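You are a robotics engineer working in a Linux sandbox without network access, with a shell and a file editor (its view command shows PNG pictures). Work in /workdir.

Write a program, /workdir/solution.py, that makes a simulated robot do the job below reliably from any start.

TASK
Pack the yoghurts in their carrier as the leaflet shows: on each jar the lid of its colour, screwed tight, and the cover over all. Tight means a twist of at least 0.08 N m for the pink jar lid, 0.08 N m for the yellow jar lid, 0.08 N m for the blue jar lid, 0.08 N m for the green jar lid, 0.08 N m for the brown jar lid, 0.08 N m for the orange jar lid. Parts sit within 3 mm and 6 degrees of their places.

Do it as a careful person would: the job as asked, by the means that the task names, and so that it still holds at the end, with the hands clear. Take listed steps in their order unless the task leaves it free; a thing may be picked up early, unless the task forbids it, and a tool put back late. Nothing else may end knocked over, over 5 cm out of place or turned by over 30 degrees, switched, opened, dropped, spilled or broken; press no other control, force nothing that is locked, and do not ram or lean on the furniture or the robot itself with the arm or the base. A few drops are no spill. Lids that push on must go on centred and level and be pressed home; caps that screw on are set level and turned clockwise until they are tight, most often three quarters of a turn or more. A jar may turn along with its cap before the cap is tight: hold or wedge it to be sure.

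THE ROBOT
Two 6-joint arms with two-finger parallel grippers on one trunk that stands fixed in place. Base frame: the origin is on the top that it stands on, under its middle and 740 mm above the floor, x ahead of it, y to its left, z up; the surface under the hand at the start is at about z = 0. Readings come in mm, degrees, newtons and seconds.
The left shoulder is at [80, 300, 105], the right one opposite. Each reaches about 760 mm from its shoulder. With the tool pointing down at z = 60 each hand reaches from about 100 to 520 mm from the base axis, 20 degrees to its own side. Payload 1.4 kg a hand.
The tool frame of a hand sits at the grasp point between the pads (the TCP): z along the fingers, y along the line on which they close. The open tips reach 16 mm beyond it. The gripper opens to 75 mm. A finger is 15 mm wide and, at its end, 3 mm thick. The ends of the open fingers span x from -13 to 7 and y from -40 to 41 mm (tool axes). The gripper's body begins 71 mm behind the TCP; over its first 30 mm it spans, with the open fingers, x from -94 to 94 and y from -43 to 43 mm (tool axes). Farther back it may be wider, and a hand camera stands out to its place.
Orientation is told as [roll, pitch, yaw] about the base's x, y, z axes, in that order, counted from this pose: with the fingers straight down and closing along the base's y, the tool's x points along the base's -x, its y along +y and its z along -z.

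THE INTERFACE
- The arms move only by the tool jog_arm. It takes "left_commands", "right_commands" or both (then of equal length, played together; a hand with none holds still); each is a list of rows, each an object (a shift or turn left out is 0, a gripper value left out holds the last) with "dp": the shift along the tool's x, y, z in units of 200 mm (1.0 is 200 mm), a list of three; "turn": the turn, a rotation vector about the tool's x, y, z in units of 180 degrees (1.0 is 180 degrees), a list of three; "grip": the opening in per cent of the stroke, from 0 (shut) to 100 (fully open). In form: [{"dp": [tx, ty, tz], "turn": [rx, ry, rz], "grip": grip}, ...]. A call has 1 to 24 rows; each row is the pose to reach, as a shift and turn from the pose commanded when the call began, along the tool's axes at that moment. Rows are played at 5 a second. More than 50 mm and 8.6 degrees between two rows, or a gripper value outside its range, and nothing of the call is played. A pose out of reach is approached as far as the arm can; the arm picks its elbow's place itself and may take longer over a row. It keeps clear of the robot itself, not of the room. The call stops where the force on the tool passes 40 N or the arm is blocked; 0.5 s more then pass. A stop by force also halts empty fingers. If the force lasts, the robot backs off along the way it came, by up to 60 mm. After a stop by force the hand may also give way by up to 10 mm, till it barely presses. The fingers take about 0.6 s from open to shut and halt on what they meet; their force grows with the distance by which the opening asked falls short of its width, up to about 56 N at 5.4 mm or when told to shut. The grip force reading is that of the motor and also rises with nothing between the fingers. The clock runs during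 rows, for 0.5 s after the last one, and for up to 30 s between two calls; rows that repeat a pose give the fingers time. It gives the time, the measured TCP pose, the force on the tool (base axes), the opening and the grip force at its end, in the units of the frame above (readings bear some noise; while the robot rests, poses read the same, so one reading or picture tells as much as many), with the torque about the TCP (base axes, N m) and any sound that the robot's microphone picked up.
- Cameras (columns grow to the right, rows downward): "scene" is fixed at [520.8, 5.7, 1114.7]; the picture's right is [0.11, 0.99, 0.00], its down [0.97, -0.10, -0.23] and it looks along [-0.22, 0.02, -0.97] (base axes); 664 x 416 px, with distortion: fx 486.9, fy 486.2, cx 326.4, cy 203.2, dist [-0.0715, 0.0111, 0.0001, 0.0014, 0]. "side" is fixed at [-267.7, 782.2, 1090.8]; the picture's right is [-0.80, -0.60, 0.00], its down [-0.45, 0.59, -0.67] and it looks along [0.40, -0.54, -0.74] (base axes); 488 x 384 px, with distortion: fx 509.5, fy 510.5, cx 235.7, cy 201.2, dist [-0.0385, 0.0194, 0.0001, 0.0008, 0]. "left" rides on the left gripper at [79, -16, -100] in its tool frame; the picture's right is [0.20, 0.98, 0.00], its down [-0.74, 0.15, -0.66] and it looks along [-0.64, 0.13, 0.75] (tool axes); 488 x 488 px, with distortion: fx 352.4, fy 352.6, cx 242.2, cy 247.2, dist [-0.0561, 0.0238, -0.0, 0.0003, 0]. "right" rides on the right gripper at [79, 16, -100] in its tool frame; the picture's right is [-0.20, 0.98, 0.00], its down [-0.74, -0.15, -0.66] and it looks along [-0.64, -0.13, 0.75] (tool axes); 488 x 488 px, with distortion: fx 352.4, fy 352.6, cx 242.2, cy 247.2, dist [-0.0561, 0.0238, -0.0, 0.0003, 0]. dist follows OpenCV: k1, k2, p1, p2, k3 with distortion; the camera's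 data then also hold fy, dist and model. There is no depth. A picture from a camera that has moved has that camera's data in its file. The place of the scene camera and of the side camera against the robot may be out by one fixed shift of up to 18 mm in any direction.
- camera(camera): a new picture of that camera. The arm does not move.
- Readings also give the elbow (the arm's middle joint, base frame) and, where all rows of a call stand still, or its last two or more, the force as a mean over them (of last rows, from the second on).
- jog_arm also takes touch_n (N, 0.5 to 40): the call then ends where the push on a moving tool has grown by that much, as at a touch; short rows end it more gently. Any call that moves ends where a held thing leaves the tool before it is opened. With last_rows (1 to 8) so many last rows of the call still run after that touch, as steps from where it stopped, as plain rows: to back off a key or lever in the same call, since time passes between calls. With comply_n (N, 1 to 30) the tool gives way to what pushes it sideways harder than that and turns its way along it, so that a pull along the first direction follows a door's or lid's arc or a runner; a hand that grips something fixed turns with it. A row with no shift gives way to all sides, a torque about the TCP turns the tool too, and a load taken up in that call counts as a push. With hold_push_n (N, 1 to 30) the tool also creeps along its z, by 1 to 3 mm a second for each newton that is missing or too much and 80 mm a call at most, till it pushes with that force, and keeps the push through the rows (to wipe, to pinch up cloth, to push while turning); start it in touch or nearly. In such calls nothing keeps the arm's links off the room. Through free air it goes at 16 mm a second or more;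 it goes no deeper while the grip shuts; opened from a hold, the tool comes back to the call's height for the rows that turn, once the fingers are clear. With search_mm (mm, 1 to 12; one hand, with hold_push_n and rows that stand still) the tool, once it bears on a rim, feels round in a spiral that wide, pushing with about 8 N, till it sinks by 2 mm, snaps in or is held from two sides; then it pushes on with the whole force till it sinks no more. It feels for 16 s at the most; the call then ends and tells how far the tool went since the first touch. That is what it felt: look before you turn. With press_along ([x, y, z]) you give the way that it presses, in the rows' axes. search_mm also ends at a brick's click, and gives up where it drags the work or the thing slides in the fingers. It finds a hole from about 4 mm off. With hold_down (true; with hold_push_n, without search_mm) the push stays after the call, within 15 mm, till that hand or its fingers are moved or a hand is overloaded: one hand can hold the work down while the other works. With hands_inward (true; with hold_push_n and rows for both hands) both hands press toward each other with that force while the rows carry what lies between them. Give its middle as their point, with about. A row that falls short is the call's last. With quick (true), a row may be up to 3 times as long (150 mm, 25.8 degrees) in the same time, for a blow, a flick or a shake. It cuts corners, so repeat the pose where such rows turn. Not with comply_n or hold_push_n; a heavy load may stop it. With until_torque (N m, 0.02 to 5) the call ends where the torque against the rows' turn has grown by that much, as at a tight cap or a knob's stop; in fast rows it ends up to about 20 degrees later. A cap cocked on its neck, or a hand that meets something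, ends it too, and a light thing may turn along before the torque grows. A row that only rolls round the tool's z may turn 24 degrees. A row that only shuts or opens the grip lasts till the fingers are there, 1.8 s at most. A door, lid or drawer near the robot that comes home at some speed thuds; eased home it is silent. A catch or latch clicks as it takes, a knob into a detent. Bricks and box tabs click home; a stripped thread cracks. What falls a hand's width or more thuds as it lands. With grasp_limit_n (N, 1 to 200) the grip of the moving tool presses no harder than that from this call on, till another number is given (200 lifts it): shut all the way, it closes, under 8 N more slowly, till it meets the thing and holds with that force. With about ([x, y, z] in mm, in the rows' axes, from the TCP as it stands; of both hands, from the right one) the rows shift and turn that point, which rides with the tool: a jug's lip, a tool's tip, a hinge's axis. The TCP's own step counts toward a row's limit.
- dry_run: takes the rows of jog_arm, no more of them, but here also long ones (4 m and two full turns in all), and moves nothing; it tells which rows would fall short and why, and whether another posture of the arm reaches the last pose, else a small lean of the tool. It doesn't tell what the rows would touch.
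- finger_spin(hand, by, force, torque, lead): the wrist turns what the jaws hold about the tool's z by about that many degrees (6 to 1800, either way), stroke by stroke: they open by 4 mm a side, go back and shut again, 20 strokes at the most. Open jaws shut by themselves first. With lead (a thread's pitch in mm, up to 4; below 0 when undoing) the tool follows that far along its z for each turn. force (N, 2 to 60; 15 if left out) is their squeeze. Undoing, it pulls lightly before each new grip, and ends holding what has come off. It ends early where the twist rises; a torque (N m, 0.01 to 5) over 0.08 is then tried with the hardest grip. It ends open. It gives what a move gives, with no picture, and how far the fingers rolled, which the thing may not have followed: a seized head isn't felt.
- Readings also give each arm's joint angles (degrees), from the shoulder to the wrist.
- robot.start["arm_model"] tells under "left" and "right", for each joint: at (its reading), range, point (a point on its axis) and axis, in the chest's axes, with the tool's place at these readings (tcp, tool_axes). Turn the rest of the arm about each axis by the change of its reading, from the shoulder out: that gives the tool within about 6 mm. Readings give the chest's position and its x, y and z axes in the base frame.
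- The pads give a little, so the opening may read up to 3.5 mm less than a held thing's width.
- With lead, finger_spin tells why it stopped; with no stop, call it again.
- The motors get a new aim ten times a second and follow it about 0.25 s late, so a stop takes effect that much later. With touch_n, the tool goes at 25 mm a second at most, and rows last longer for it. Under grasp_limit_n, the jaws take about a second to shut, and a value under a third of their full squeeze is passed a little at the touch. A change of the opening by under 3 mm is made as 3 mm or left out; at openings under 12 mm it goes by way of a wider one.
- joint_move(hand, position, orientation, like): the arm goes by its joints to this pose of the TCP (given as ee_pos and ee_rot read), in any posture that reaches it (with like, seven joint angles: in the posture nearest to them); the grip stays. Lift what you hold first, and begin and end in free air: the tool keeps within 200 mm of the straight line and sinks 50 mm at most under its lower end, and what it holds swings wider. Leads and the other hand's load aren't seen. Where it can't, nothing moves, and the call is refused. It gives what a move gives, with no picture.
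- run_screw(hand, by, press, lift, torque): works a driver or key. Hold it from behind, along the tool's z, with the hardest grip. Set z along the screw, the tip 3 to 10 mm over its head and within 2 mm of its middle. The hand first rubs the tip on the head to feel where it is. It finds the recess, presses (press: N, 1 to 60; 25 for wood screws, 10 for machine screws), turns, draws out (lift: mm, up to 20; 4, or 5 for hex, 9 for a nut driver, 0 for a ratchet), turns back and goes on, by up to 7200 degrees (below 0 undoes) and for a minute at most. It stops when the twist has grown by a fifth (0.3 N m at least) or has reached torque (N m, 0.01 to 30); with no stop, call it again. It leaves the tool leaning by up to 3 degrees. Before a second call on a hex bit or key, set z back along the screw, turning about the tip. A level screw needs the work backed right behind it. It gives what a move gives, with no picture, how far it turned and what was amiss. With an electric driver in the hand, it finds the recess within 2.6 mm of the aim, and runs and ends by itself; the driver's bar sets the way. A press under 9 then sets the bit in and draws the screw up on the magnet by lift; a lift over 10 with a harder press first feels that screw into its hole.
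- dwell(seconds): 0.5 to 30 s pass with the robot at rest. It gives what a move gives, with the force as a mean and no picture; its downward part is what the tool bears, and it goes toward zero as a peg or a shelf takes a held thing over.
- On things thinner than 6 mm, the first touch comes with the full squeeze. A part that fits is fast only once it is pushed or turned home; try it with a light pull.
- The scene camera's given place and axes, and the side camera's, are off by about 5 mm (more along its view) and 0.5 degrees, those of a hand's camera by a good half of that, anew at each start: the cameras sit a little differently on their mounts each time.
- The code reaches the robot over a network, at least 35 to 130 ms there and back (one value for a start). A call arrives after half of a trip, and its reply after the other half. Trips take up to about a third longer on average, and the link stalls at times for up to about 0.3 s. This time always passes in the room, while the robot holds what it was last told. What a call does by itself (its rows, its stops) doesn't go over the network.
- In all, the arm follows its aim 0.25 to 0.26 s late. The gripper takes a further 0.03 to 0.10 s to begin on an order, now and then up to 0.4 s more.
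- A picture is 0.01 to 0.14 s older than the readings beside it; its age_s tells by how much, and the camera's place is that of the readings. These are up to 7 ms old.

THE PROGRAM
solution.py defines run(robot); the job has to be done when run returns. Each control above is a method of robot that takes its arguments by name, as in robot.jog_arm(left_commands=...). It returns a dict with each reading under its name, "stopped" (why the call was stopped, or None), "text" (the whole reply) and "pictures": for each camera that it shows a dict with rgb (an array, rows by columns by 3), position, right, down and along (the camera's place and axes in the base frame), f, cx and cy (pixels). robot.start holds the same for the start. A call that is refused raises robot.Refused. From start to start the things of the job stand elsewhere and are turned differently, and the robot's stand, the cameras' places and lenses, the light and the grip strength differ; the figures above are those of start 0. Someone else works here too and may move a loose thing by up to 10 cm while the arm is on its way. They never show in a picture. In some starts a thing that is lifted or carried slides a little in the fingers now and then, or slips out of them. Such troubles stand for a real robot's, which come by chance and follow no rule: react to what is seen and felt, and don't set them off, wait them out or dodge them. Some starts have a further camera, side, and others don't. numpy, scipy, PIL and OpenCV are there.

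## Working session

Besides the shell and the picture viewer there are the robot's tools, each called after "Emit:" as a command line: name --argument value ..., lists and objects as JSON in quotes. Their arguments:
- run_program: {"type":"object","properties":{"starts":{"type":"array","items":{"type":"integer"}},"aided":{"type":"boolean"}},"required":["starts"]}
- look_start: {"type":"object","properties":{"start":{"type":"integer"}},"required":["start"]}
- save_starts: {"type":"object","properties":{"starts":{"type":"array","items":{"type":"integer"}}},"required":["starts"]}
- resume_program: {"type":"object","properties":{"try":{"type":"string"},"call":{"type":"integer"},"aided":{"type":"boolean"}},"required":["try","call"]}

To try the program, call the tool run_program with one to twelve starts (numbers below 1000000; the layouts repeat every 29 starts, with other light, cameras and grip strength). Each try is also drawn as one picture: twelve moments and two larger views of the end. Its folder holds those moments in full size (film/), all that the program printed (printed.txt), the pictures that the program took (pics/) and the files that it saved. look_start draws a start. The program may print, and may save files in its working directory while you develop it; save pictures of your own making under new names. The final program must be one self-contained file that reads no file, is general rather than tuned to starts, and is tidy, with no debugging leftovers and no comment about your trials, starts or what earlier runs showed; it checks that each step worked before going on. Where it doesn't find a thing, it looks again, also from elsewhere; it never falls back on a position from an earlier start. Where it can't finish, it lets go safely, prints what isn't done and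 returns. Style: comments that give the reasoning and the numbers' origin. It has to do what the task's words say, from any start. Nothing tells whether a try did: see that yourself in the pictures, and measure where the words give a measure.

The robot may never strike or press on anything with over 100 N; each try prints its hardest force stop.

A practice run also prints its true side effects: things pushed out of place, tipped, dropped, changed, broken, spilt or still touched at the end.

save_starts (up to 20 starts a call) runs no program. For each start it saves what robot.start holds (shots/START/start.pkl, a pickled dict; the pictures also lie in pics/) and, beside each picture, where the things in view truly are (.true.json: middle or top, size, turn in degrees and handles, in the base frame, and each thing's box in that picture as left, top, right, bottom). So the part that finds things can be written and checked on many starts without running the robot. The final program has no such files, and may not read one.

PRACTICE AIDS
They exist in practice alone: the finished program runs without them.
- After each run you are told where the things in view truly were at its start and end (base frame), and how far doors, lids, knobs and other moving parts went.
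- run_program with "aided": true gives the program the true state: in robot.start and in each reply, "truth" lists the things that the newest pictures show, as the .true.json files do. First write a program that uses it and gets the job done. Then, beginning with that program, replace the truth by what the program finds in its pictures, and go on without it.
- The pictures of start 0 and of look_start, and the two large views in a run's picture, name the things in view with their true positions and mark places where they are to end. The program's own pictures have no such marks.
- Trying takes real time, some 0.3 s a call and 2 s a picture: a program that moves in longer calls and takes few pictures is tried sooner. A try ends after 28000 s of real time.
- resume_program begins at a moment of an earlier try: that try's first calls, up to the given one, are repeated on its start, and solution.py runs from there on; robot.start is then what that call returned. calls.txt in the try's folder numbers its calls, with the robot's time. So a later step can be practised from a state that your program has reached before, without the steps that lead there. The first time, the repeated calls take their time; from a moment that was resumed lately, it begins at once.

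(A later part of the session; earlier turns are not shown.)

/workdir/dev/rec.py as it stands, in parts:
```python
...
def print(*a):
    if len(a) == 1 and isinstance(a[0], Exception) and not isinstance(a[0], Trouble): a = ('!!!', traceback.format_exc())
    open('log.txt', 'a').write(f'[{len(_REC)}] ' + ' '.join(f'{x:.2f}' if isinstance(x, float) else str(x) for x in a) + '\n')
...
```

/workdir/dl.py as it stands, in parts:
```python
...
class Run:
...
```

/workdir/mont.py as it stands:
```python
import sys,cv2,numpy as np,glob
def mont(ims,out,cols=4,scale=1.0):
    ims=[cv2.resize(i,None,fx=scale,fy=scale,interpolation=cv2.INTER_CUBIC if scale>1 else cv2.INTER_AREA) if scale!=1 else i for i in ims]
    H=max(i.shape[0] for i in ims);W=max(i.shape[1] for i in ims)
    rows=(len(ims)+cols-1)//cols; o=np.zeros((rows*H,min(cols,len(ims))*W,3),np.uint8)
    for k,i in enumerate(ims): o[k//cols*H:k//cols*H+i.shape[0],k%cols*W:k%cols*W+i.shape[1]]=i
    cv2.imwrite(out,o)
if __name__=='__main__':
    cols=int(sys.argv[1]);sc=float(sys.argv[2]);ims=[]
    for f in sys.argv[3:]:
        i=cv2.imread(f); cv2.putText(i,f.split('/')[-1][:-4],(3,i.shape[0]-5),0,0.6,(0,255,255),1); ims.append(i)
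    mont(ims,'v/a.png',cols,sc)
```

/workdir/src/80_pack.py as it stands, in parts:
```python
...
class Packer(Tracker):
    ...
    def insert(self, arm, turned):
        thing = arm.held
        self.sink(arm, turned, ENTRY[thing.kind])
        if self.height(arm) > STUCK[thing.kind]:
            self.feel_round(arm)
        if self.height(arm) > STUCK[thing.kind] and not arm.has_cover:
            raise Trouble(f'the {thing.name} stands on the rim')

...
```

```bash
cd /workdir && cat src/80_pack.py
```

```text
# ---------------------------------------------------------------- doing the job

RIM = {'jar': 30., 'lid': 10.5, 'cover': 10.}   # how high over its seat each kind stands if it misses the opening
ENTRY = {'jar': 18., 'lid': 0., 'cover': -4.}   # the height first aimed at: the soft arm then pushes with 5 N at most
STUCK = {'jar': 25., 'lid': 7.5, 'cover': 4.}   # a lid that has gone over the neck rests on the thread, at 4.5
STALL = .15                                     # N m; a stroke stops when the torque has grown by this much
FIRM = .17                                      # N m; the 0.08 that the task asks for, plus the wrist's own friction
THREAD = 455.                                   # as measured, a lid gets tight after so many degrees
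POCKET_PLAY = 4.5                               # and its jar then turns along by so many, until the pocket stops it
STROKE = np.arange(3.75, 180, 7.5)              # the turns of a stroke's rows; the first step also takes up the lag
EMPTY = 6.                                      # fingers closer than this hold nothing


def thread_height(lid):
    return max(1 - lid.turned / THREAD, 0) * (LID_LOOSE - LID_TIGHT)


def succeeds(step, *arguments):
    """A fit to a useless picture can also fail in the arithmetic, and that is a setback like any other."""
    try:
        step(*arguments)
    except (Trouble, ArithmeticError, LookupError, ValueError, cv2.error) as trouble:
        print(trouble)
        return False
    return True


class Packer(Tracker):
    """Brings each thing to its seat, looking before every step and checking after it."""

    def seat(self, thing):
        return self.carrier.at @ seat_of(thing)

    def height(self, arm):
        """How high over its seat the held thing is."""
        return (inv(self.seat(arm.held)) @ arm.tool @ arm.grip)[2, 3]

    def is_seated(self, thing, at):
        """A jar that is not home is off by a centimetre or more, and one on its head shows its band that much too
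        low. If the cover is not home, a corner of it stands that much too high."""
        off = inv(self.seat(thing)) @ at
        if thing is self.cover:
            return norm(off[:2, 3]) < 7 and off[2, 3] + abs(off[2, :2]) @ COVER_HALF[:2] < 6
        return norm(off[:2, 3]) < 8 and abs(off[2, 3]) < 6 and tilt(off) < 8

    def check_surroundings(self, place):
        for thing in self.room.things:
            if thing.doubted and thing.at is not None and min(p.distance(place) for p in thing.prisms()) < 170:
                raise Trouble(f'the {thing.name} is not where it was')

    def check_carrier(self, view):
        if not self.track_carrier(view):
            self.carrier.doubt()
        if self.carrier.doubted:
            raise Trouble('the carrier is not where it was')

    def holder(self, thing):
        return next((arm for arm in self.arms if arm.held is thing), None)

    def check_hold(self, arm, squarely=True):
        """A thing that was taken askew, or has slid to its neck, can still be carried and set down."""
        thing = arm.held
        if arm.width < EMPTY:
            raise Trouble(f'the {thing.name} is not in the hand')
        if not arm.holds_squarely and squarely:
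            raise Trouble(f'the {thing.name} is not held squarely')
        if arm.holds_squarely and thing.askew(arm.grip) > 4:
            arm.grip = thing.squared(arm.grip)

    def release(self, arm, opening):
        thing, at = arm.held, arm.tool @ arm.grip
        arm.set_opening(opening)
        arm.held, thing.at = None, at

    def shut(self, arm, thing):
        grip = inv(arm.tool) @ thing.at
        arm.set_opening(0, grasp_limit_n=GRASPS[thing.kind].force)
        arm.held, arm.grip, thing.at = thing, shift(y=-grip[1, 3]) @ grip, None         # shutting has centred it
        if not arm.holds_squarely and (thing.askew(grip) < 5 or arm.width < 44):
            self.release(arm, opening_for(thing, grip))
            thing.doubted = thing.seat is None
            raise Trouble(f'the fingers did not shut on the {thing.name} as they should')
        self.check_hold(arm, False)

    def grasp(self, arm, thing, grasp):
        """Takes the hand from the standoff to its grasp and shuts it there. The last look may have shown that there
        is less room than was planned for, and then the grasp gives way a little."""
        aside, back, pitch = changes = combinations((0, -3, 3), (0, 2), (0, -5, 5))
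        tools = thing.at @ grasp @ shift(0, aside, -back) @ turn(1, pitch)
        costs = way_costs(self.room, arm, thing, tools, BACKING_OUT[:2], opening_for(thing, inv(grasp)))
        if np.isinf(costs.min()):
            raise Trouble(f'the way to the {thing.name} is not free')
        arm.steer(tools[np.argmin(costs + 1.2 * np.count_nonzero(changes, 0))])
        self.shut(arm, thing)

    def take(self, arm, thing, grasp, views):
        self.travel(arm, arm.solve(thing.at @ grasp @ shift(z=-STANDOFF)), opening_for(thing, inv(grasp)))
        for leeway in 10, 5:
            before, views = thing.at, views + [self.shoot(arm)]
            if not self.track(thing, views) or norm((thing.at - before)[:3, 3]) > leeway:
                thing.doubt()
            self.check_surroundings(before[:3, 3])
            arm.steer(thing.at @ grasp @ shift(z=-30), 4)
        self.grasp(arm, thing, grasp)
        if thing is self.cover:
            arm.nudge(z=50, step=8)
        else:
            arm.nudge(z=12, step=6)
            arm.straight(arm.forward(arm.q_aim) @ shift(z=12 - STANDOFF))
        view = self.look_at_load(arm)
        if view and thing.kind == 'jar':
            arm.grip = inv(view.tool) @ self.weigh_mouth(thing, view.tool @ arm.grip, [view])

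    def look_at_load(self, arm):
        """Gives the view, if it shows the held lid or jar well."""
        self.check_hold(arm, False)
        view = None if arm.has_cover else self.shoot(arm)
        return view if view and self.track_held(view) else None

    def let_go(self, arm, opening):
        """Eases the strain in the soft arm first, or the hand would jump as it opens."""
        arm.held.doubts = 0
        arm.straight(arm.tool)
        self.release(arm, opening)
        arm.straight(arm.tool @ shift(z=-STANDOFF))

    def set_down(self, arm, at):
        thing = arm.held
        self.travel(arm, arm.solve(shift(z=8) @ at @ inv(arm.grip) @ shift(z=10 - STANDOFF)))
        self.look_at_load(arm)
        self.check_surroundings(at[:3, 3])
        arm.steer(shift(z=14) @ at @ inv(arm.grip))
        arm.nudge(z=-24 if thing.kind == 'jar' else -20, step=5)        # a jar's weight has to leave the arm too
        self.let_go(arm, opening_for(thing, arm.grip))
        thing.at = at

    def watch_cover(self, holder, guess):
        """The cover fills the picture of the hand that holds it, so the other arm looks at it and the carrier,
        from another side in each attempt. Once the cover is down it hides the carrier."""
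        watcher = next(arm for arm in self.arms if arm is not holder)
        seat = self.seat(self.cover)[:3, 3]
        views = [] if watcher.parked else [self.shoot(watcher)]
        for _ in range(3):
            if not views:
                views = self.look_closely(seat + 15 * UP, self.cover, self.watched_from, watcher)
                self.watched_from += [view.at[:3, 3] for view in views]
            if views:
                if guess[2, 3] > seat[2] + 40:
                    self.check_carrier(views[0])
                at = self.track_cover(views.pop(), guess, holder.tool if holder.held else None)
                if at is not None:
                    return at
        raise Trouble('the cover was not seen over the carrier')

    def look_at_work(self, arm):
        """One picture shows both the held thing and the carrier, so that the errors of the arm that takes it cancel."""
        self.check_hold(arm)
        if arm.has_cover:
            arm.grip = inv(arm.tool) @ self.watch_cover(arm, arm.tool @ arm.grip)
        else:
            view = self.shoot(arm)
            self.track_held(view)
            self.check_carrier(view)

    def over_seat(self, arm, turned, height):
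        """The tool's pose when it holds its thing so high over the seat, and turned so far against it."""
        return self.seat(arm.held) @ shift(z=height) @ turn(2, turned) @ inv(arm.grip)

    def approach(self, arm, turned):
        """Brings the held thing over its seat, with a look at the carrier from a safe height first."""
        hover = HOVER[arm.held.kind]
        lookouts = raised(arm.solve(self.over_seat(arm, turned, hover)), np.arange(2, 24, 2))
        good = (altitude(arm, lookouts, arm.load()) > SAFE_HEIGHT + 4) & (arm.slack(lookouts) > 0)
        self.travel(arm, lookouts[np.argmax(good)])
        self.look_at_work(arm)
        self.move(arm, arm.solve(self.over_seat(arm, turned, hover)))
        self.line_up(arm, turned, hover)

    def line_up(self, arm, turned, height):
        """What is left after this is small enough to be put right on the way down."""
        for _ in range(3):
            arm.settle(self.over_seat(arm, turned, height))
            self.look_at_work(arm)
            off = untwist(inv(self.over_seat(arm, turned, height) @ arm.grip) @ arm.tool @ arm.grip)
            if norm(off[:2]) < 3 and norm(off[3:]) < 2:
                return

    def sink(self, arm, turned, height):
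        arm.glide([self.over_seat(arm, turned, z) for z in np.linspace(self.height(arm), height, 4)])

    def feel_round(self, arm):
        """Rubs the thing round on the rim. The circles are wide, as friction keeps it some 5 mm behind its aim."""
        share = np.arange(1, 49) / 48
        radius, way = 10 * np.sin(np.pi * share), 4 * 2 * np.pi * share
        middle = pose(p=(arm.tool @ arm.grip)[:3, 3])
        moves = shift(radius * np.cos(way), radius * np.sin(way)) @ turn(2, .25 * radius * np.sin(2.5 * way))
        q = arm.solve(middle @ moves @ inv(middle) @ arm.forward(arm.q_aim))
        if np.isfinite(q).all():
            arm.follow_rows(arm.clamp(q))

    def insert(self, arm, turned):
        thing = arm.held
        self.sink(arm, turned, ENTRY[thing.kind])
        if self.height(arm) > STUCK[thing.kind]:
            self.feel_round(arm)
        if self.height(arm) > STUCK[thing.kind] and not arm.has_cover:
            raise Trouble(f'the {thing.name} stands on the rim')

    def seat_jar(self, arm, turned):
        jar = arm.held
        self.insert(arm, turned)
        arm.nudge(z=-self.height(arm) - 6, step=5)
        if self.height(arm) > 5:                # it may have slid down in the fingers
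            self.look_at_work(arm)
        if self.height(arm) > 5:
            raise Trouble(f'the {jar.name} sticks in its pocket')
        self.let_go(arm, 62)
        view = self.shoot(arm)
        self.track_carrier(view)
        jar.at = self.seat(jar) @ turn(2, turned)
        if refit(jar, jar.at, [view], staying_near(jar.at, 1.5, 1), self.in_the_way(jar), (3, 2, 1))[1] < .4:
            jar.doubted = True
            raise Trouble(f'the {jar.name} is not seen in its pocket')
        jar.seat = seat_of(jar)

    def seat_cover(self, arm, turned):
        self.insert(arm, turned)
        self.look_at_work(arm)
        if not self.is_seated(self.cover, arm.tool @ arm.grip):
            self.feel_round(arm)
            self.look_at_work(arm)
        if not self.is_seated(self.cover, arm.tool @ arm.grip):
            raise Trouble('the cover is not down on the carrier')
        self.let_go(arm, FULL_OPENING)
        self.cover.at = self.watch_cover(arm, self.cover.at)
        if not self.is_seated(self.cover, self.cover.at):
            raise Trouble('the cover did not stay down')
        self.cover.seat = seat_of(self.cover)

    def arc(self, arm, lid, start, angles):
        """Joint angles that take the tool from a pose clockwise round a lid's axis, as far as there is room."""
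        seat = self.seat(lid)
        tools = seat @ turn(2, -angles) @ inv(seat) @ start
        q = arm.solve(tools)
        gap = self.room.clearance(arm, q, GRASPS['lid'].opening, ignore=[lid, self.jars[lid.colour]])
        return q[np.cumprod((gap > 0) & (arm.slack(arm.solve(tools @ shift(z=-STANDOFF))) > -1)) > 0]

    def stroke(self, arm):
        """The rows of a clockwise stroke. It aims 3 mm low, to push lightly and to follow the lid down its thread."""
        seat = self.seat(arm.held)
        start = inv(seat) @ arm.tool
        start[:3, 3] -= (*(start @ arm.grip)[:2, 3], 3)
        return self.arc(arm, arm.held, seat @ start, STROKE)

    def swing_back(self, arm):
        """Opens the fingers, goes back round the lid and takes it again."""
        lid, grasp = arm.held, inv(arm.grip)
        middle = inv(self.seat(lid)) @ arm.tool @ arm.grip
        expected = thread_height(lid)
        lid.at = self.seat(lid) @ shift(z=np.clip(middle[2, 3], expected - 2, expected + 2)) @ turn(2, heading(middle))
        q = self.arc(arm, lid, lid.at @ grasp, -STROKE[STROKE < 60 + max(THREAD - lid.turned, 0)])
        arm.held = None
        arm.set_opening(GRASPS['lid'].opening)
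        if len(q) < 4:
            raise Trouble(f'there is no room to turn the {lid.name}')
        lid.at = lid.at @ turn(2, STROKE[len(q) - 1])
        arm.follow_rows(q)
        arm.steer(lid.at @ grasp, 2.5)
        self.shut(arm, lid)

    def tighten(self, arm):
        """Turns the lid until it resists firmly at the end of two strokes in a row. The wrist's friction can feign a
        stop, so only short strokes that run to their end count. They can't harm the thread, as the pads slip at about
        0.25 N m. A lid that resists well before the thread's end has to do so again in a fresh grip."""
        lid, firm, stopped = arm.held, 0, None
        for _ in range(30):
            short = stopped or firm
            if len(self.stroke(arm)) < (2 if short else 4) or firm == 2:
                self.swing_back(arm)
            q, before = self.stroke(arm), arm.tool
            if len(q) < 2:
                break
            stopped = arm.play(q[[0, 1, 1]]) if short else arm.play(q, until_torque=STALL)
            lid.turned += wrap(-heading(arm.tool @ inv(before)) - 90, 360) + 90
            self.check_hold(arm)
            firm = firm + 1 if not stopped and arm.reading('wrist_torque')[2] > FIRM else 0
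            if firm > (1 if lid.turned > THREAD - 30 else 3):
                lid.tight, seat = True, self.seat(lid)
                arm.straight(seat @ turn(2, POCKET_PLAY) @ inv(seat) @ arm.tool)        # squares the jar again
                return self.let_go(arm, GRASPS['lid'].opening)
            if lid.turned > 2 * THREAD:
                lid.seat, lid.turned = None, 0.
                raise Trouble(f'the {lid.name} does not catch on its thread')
        raise Trouble(f'the {lid.name} does not get tight')

    def seat_lid(self, arm, turned):
        self.insert(arm, turned)
        arm.held.seat = seat_of(arm.held)
        self.tighten(arm)

    def regrip_lid(self, lid):
        """Takes a lid that is on its jar in the way that allows the longest stroke."""
        options, grasps = [], GRASPS['lid']
        for arm in self.arms:
            costs = way_costs(self.room, arm, lid, variants(lid, self.seat(lid)[None], grasps.poses)[0], BACKING_OUT,
                              grasps.opening)
            costs += grasps.costs[:, None] + 4 * crowding(stroke_steps(costs), 12) + arm.parked
            grasp, turned = np.unravel_index(np.argmin(costs), costs.shape)
            options.append((costs.min(), arm, variants(lid, pose()[None], grasps.poses)[0, grasp, turned]))
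        _, arm, grasp = min(options, key=lambda option: option[0])
        self.travel(arm, arm.solve(self.seat(lid) @ grasp @ shift(z=-STANDOFF)), grasps.opening)
        self.check_carrier(self.shoot(arm))
        lid.at = self.seat(lid) @ shift(z=thread_height(lid))
        self.grasp(arm, lid, grasp)
        return arm

    def fetch(self, plan):
        """Takes a thing from where it lies, after a look by the arm that is to take it and from another side."""
        thing = plan.thing
        arm, grasp = plan.pick() or (None, None)
        camera = [] if arm is None else [(thing.at @ grasp @ shift(z=-STANDOFF) @ told_eye(arm.side))[:3, 3]]
        views = self.locate(thing, arm, camera)
        choice = plan.pick()
        if choice is not None:
            thing.tried.append((choice[0], thing.at @ choice[1]))
            self.take(choice[0], thing, choice[1], views)
            thing.tried.clear()
        return choice and choice[0]

    def deliver(self, arm, plan, may_pack):
        thing, (packs, at) = arm.held, plan.place(arm, may_pack and arm.holds_squarely)
        if at is None:
            raise Trouble(f'there is no place for the {thing.name}')
        if not packs:
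            return self.set_down(arm, at)
        turned = heading(inv(self.seat(thing)) @ at)
        self.approach(arm, turned)
        {'jar': self.seat_jar, 'lid': self.seat_lid, 'cover': self.seat_cover}[thing.kind](arm, turned)

    def make_room(self, thing, setbacks):
        """Sets aside a loose thing without which this one could be taken."""
        loose = [other for other in self.room.things if other not in (thing, self.carrier) and other.seat is None
                 and other.at is not None and norm((other.at - thing.at)[:3, 3]) < 260]
        for other in sorted(loose, key=lambda other: norm((other.at - thing.at)[:3, 3])):
            at, other.at = other.at, None
            helps = Plan(self.room, thing, self.seat(thing)).pick()
            other.at = at
            plan = Plan(self.room, other, None, setbacks, thing.at[:3, 3])
            if helps and plan.pick() and self.fetch(plan):
                return self.deliver(self.holder(other), plan, False)
        raise Trouble(f'there is no way to take the {thing.name}')

    def empty_hands(self, setbacks, but=None):
        for arm in self.arms:
            if arm.held not in (None, but):
                self.deliver(arm, Plan(self.room, arm.held, None, setbacks), False)

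    def back_off(self, arm):
        """After trouble the hand rises. It first lets go of a lid that is on its thread, which would take the jar
        along, and opens if it has lost its load."""
        thing = arm.held
        if thing and thing.seat is not None:
            self.release(arm, GRASPS[thing.kind].opening)
        elif thing:
            arm.set_opening(0, grasp_limit_n=GRASPS[thing.kind].force)
            if arm.width < EMPTY:
                self.release(arm, 40)
                thing.at[2, 3], thing.doubted, thing.evidence = min(thing.at[2, 3], 60), True, 0.
        start, shares = arm.tool, np.array([.3, .6, 1])
        if altitude(arm, arm.q, arm.load()) < SAFE_HEIGHT:
            for up, back in ([(68, 0)] if arm.has_cover else []) + (
                    [(40, 0), (25, 20), (0, 40)] if arm.held else [(0, 45), (20, 25), (30, 0)]):
                q = arm.solve(shift(z=up * shares) @ start @ shift(z=-back * shares))
                if (arm.slack(q) > 0).all():
                    return arm.play(arm.rows_along([arm.q_aim, arm.solve(start), *q], 12))

    def persist(self, step, done, attempts):
        """Repeats a step, which is told the number of setbacks so far, until something is done."""
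        setbacks = 0
        for _ in range(attempts):
            if not done() and not succeeds(step, setbacks):
                setbacks += 1
                for arm in self.arms:
                    succeeds(self.back_off, arm)

    def advance(self, thing, setbacks):
        """Does whatever comes next on a thing's way into the carrier."""
        self.review()
        self.empty_hands(setbacks, but=thing)
        if thing.seat is not None:
            return self.tighten(self.regrip_lid(thing))
        arm = self.holder(thing)
        if not arm and thing.at is None:
            self.locate(thing)
        if not arm and thing.kind != 'lid' and self.is_seated(thing, thing.at):
            thing.seat = seat_of(thing)
            return
        plan = Plan(self.room, thing, self.seat(thing), setbacks)
        thing.misses = thing.misses + 1 if arm else 0
        arm = arm or self.fetch(plan)
        if not arm:
            return self.make_room(thing, setbacks)
        self.deliver(arm, plan, thing.misses < (6 if arm.has_cover else 3))        # then a fresh grip may help

    def pack(self, thing):
        thing.losses = 0
        self.persist(lambda setbacks: self.advance(thing, setbacks), lambda: thing.done or thing.losses > 1, 14)
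        self.carrier.doubts = 0

    def pack_all(self):
        """In the leaflet's order: the jars, their lids, the cover. What fails gets a second chance before the next
        stage, as it may be easier once its neighbours are gone."""
        for stage in self.jars, self.lids:
            for thing in 2 * list(stage.values()):
                if not thing.done and (stage is self.jars or self.jars[thing.colour].done):
                    self.pack(thing)
        if all(lid.done for lid in self.lids.values()):
            self.pack(self.cover)

    def finish(self):
        """Leaves the hands empty and out of the way."""
        self.persist(self.empty_hands, lambda: len(self.free_arms()) == len(self.arms), 6)
        for arm in self.free_arms():
            self.persist(lambda _: self.park(arm), lambda: arm.parked, 3)


def run(robot):
    packer = Packer(robot)
    packer.persist(lambda _: packer.survey(), lambda: packer.room.board is not None, 2)
    if packer.room.board is not None:
        packer.pack_all()
    packer.finish()
    undone = [thing.name for thing in (*packer.jars.values(), *packer.lids.values(), packer.cover) if not thing.done]
    print('Not done: ' + ', '.join(undone) if undone else 'All is packed.')
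```

```bash
cd /workdir && grep -h -B3 -A2 leant runs/019_start23/log.txt runs/019_start28/log.txt runs/021_start29/log.txt | cut -c1-200; cat > /tmp/a.py <<'E'
import sys; sys.path.insert(0,'/workdir')
from dl import *
r=Run('022_start51')
for k in range(650,657):
    e=r.rec[k]; print(k,e['control'],e.get('tag'))
    if 'reply' in e:
        print(e['reply']['text'][:1200])
E
python3 /tmp/a.py
```

```text
[821] find ['pink jar']
[906] the pink jar was not found
[906] find ['pink jar']
[957] !! the left forearm leant on something, up to 8 N
[957] !! stopped stopped in row 4 (left hand): the force on the tool passed its limit at 40 N (the readings are from after the stop); the commanded pose is now the measured one
[957] the left arm was stopped: stopped in row 4 (left hand): the force on the tool passed its limit at 40 N (the readings are from after the stop); the commanded pose is now the measured one
[958] !! the left forearm leant on something, up to 33 N
[958] !! stopped stopped in row 6 (left hand): the arm was blocked; the commanded pose is now the measured one
[958] the left arm was stopped: stopped in row 6 (left hand): the arm was blocked; the commanded pose is now the measured one
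[990] the pink jar was not found
[990] find ['pink jar']
[1042] !! the left forearm leant on something, up to 15 N
[1042] !! stopped stopped in row 12 (left hand): the arm was blocked; the commanded pose is now the measured one
[1042] the left arm was stopped: stopped in row 12 (left hand): the arm was blocked; the commanded pose is now the measured one
--
[371] pack ==== blue lid real 1332 cpu 83 mem 302
[375] locate -> 1 views blue lid [ 201. -202.   23.] tilt 25 err [-1. -2.  6.] truetilt 25
[376] take right pitch -30 h 12 askew 0
[377] !! the right forearm leant on something, up to 21 N
[377] !! stopped stopped in row 5 (right hand): the arm was blocked; the commanded pose is now the measured one
[377] the right arm was stopped: stopped in row 5 (right hand): the arm was blocked; the commanded pose is now the measured one
[378] !! the right forearm leant on something, up to 6 N
[382] locate -> 1 views blue lid [ 201. -201.   22.] tilt 24 err [-1. -1.  5.] truetilt 25
[383] take right pitch -30 h 12 askew 0
[384] !! the right forearm leant on something, up to 6 N
[389] !! the right forearm leant on something, up to 11 N
[390] !! the right forearm leant on something, up to 8 N
[391] !! the right forearm leant on something, up to 8 N
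[392] !! the right forearm leant on something, up to 8 N
[393] take -> w 48.0 pitch -28 h 11 grip [ 0.   0.2 12.8] blue lid [ 193. -218.   69.] tilt 20 err [-3. -1.  2.] truetilt 21
[395] look_at_work -> off seat [ 3.1 -5.7 38.2] tilt 1.5 yaw -30.0 grip [ 0.8  0.4 11.9] pitch -28 h 11 | true off seat [ 5. -5. 38.] yaw 0 tilt 1
--
[87] take -> w 56.7 pitch 60 h -2 grip [ 1.5 -1.  -1.6] pink jar [123. 416.  75.] tilt 88 err [-9. -3.  7.] truetilt 90
[87] set_down [252.5 370.   49.5] tilt 0
[89] track_held -> not seen
[91] !! the left forearm leant on something, up to 26 N
[92] !! the left forearm leant on something, up to 27 N
[93] !! the left forearm leant on something, up to 4 N
[99] locate -> 1 views pink jar [252. 367.  51.] tilt 1 err [-4. -1.  1.] truetilt 0
[100] take left pitch -15 h 16 askew 0
650 jog_arm /pack/fetch/take
time: 1169.2
left_ee_pos: [187.2, 301.9, 213.1]
left_ee_rot: [0.7, -43.0, 2.2]
left_ft_force: [0.3, 0.3, 0.1]
left_wrist_torque: [-0.01, 0.01, -0.03]
left_gripper_width: 68.0
left_grasp_force: 0.0
left_joint angles: [3.9, -55.1, 0.0, 118.5, 73.8, 94.8, 4.5]
left_elbow: [-136.1, 313.0, 256.0]
right_ee_pos: [184.0, -304.6, 81.7]
right_ee_rot: [16.5, 5.3, -56.2]
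right_ft_force: [0.5, 0.9, -1.0]
right_wrist_torque: [-0.03, -0.01, -0.02]
right_gripper_width: 47.5
right_grasp_force: 14.7
right_joint angles: [-34.1, -29.8, 0.0, 139.0, 69.4, 72.7, 23.1]
right_elbow: [-32.1, -237.1, 334.1]
right joints allow a turn about the tool's z of: [50.0, -30.0]
chest position: [-0.0, -0.1, 105.0]
chest axes: [[1.0, 0.0, 0.0], [0.0, 1.0, 0.0], [0.0, 0.0, 1.0]]
651 camera /pack/fetch/take
taken
652 jog_arm /pack/set_down
time: 1176.1
left_ee_pos: [187.2, 301.9, 213.1]
left_ee_rot: [0.7, -43.0, 2.2]
left_ft_force: [0.3, 0.5, -0.2]
left_wrist_torque: [0.0, -0.03, 0.01]
left_gripper_width: 68.0
left_grasp_force: 0.1
left_joint angles: [3.9, -55.1, 0.0, 118.5, 73.8, 94.8, 4.5]
left_elbow: [-136.1, 313.0, 256.0]
right_ee_pos: [235.8, -303.3, 154.9]
right_ee_rot: [-14.8, -16.1, 54.3]
right_ft_force: [0.4, -1.6, -0.4]
right_wrist_torque: [0.04, -0.01, -0.05]
right_gripper_width: 47.5
right_grasp_force: 14.2
right_joint angles: [7.9, -34.4, 0.0, 122.7, 70.0, 89.0, -44.0]
right_elbow: [-68.0, -318.0, 322.9]
right joints allow a turn about the tool's z of: [190.0, -70.0]
chest position: [-0.0, -0.1, 105.0]
chest axes: [[1.0, 0.0, 0.0], [0.0, 1.0, 0.0], [0.0, 0.0, 1.0]]
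653 jog_arm /pack/set_down
time: 1178.9
left_ee_pos: [187.2, 301.7, 213.1]
left_ee_rot: [0.7, -43.0, 2.1]
left_ft_force: [-0.3, 0.7, -0.7]
left_wrist_torque: [-0.01, 0.02, -0.04]
left_gripper_width: 68.0
left_grasp_force: 0.1
left_joint angles: [4.1, -55.1, 0.0, 118.5, 73.8, 94.9, 4.5]
left_elbow: [-136.1, 313.9, 255.9]
right_ee_pos: [209.5, -203.8, 156.2]
right_ee_rot: [-22.6, -11.8, 119.2]
right_ft_force: [9.3, -7.4, 2.6]
right_wrist_torque: [0.0, -0.09, -0.03]
right_gripper_width: 47.5
right_grasp_force: 14.6
right_joint angles: [40.6, -41.4, 0.0, 126.7, 70.0, 83.8, -74.8]
right_elbow: [-57.0, -401.0, 303.1]
right joints allow a turn about the tool's z of: [230.0, -40.0]
the right forearm leant on something, up to 101 N
chest position: [-0.0, -0.2, 105.0]
chest axes: [[1.0, 0.0001, 0.0], [-0.0001, 1.0, 0.0001], [0.0, -0.0001, 1.0]]
hardest press of base, trunk or arm so far: 100 N
stops so far: 1
stopped in row 11 (right hand): the arm was blocked (forearm on something outside); the commanded pose is now the measured one
654 jog_arm /pack/back_off
time: 1179.8
left_ee_pos: [187.2, 301.9, 213.1]
left_ee_rot: [0.7, -43.0, 2.2]
left_ft_force: [-0.2, -0.3, -0.1]
left_mean force: [0.07, -0.29, 0.36]
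left_wrist_torque: [0.01, 0.01, -0.02]
left_gripper_width: 68.0
left_grasp_force: 0.0
left_joint angles: [3.9, -55.1, 0.0, 118.5, 73.8, 94.8, 4.5]
left_elbow: [-136.0, 312.8, 255.9]
right_ee_pos: [209.3, -204.6, 154.7]
right_ee_rot: [-22.2, -11.5, 118.6]
right_ft_force: [-1.2, 2.1, -0.5]
right_mean force: [-0.08, 1.79, -0.21]
right_wrist_torque: [-0.03, -0.01, -0.05]
right_gripper_width: 47.5
right_grasp_force: 14.8
right_joint angles: [40.8, -41.1, 0.0, 126.9, 70.0, 84.2, -74.3]
right_elbow: [-56.2, -400.0, 304.0]
right joints allow a turn about the tool's z of: [230.0, -40.0]
the right forearm leant on something, up to 42 N
chest position: [-0.0, -0.1, 105.0]
chest axes: [[1.0, 0.0, 0.0], [0.0, 1.0, 0.0], [0.0, 0.0, 1.0]]
hardest press of base, trunk or arm so far: 100 N
stops so far: 1
655 jog_arm /pack/set_down
time: 1183.8
left_ee_pos: [187.2, 301.9, 213.1]
left_ee_rot: [0.7, -43.0, 2.2]
left_ft_force: [0.6, 0.2, 0.0]
left_wrist_torque: [-0.01, 0.0, 0.03]
left_gripper_width: 68.0
left_grasp_force: 0.0
left_joint angles: [3.9, -55.1, 0.0, 118.5, 73.8, 94.8, 4.5]
left_elbow: [-136.0, 312.8, 255.9]
right_ee_pos: [280.1, -342.3, 82.2]
right_ee_rot: [8.5, 8.9, 91.2]
right_ft_force: [1.3, 1.7, 1.6]
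right_wrist_torque: [0.02, 0.06, -0.06]
right_gripper_width: 47.5
right_grasp_force: 14.7
right_joint angles: [6.3, -1.9, 0.0, 119.0, 72.3, 98.0, -83.6]
right_elbow: [71.0, -298.9, 368.8]
right joints allow a turn about the tool's z of: [220.0, -30.0]
chest position: [-0.0, -0.1, 105.0]
chest axes: [[1.0, 0.0, 0.0], [0.0, 1.0, 0.0], [0.0, 0.0, 1.0]]
hardest press of base, trunk or arm so far: 100 N
stops so far: 1
656 joint_move /pack/set_down
time: 1184.6
left_ee_pos: [187.2, 301.9, 213.1]
left_ee_rot: [0.7, -43.0, 2.2]
left_ft_force: [0.1, -1.0, 0.0]
left_wrist_torque: [0.02, 0.0, -0.01]
left_gripper_width: 68.0
left_grasp_force: 0.1
left_joint angles: [3.9, -55.1, 0.0, 118.5, 73.8, 94.8, 4.5]
left_elbow: [-136.0, 312.8, 255.9]
right_ee_pos: [280.8, -342.3, 81.5]
right_ee_rot: [8.4, 8.8, 91.3]
right_ft_force: [1.0, 0.6, -0.5]
right_wrist_torque: [0.03, -0.03, -0.03]
right_gripper_width: 47.5
right_grasp_force: 14.5
right_joint angles: [6.3, -1.8, 0.0, 119.0, 72.1, 98.0, -83.6]
right_elbow: [72.1, -299.0, 369.2]
chest position: [-0.0, -0.1, 105.0]
chest axes: [[1.0, 0.0, 0.0], [0.0, 1.0, 0.0], [0.0, 0.0, 1.0]]
hardest press of base, trunk or arm so far: 100 N
stops so far: 1
```

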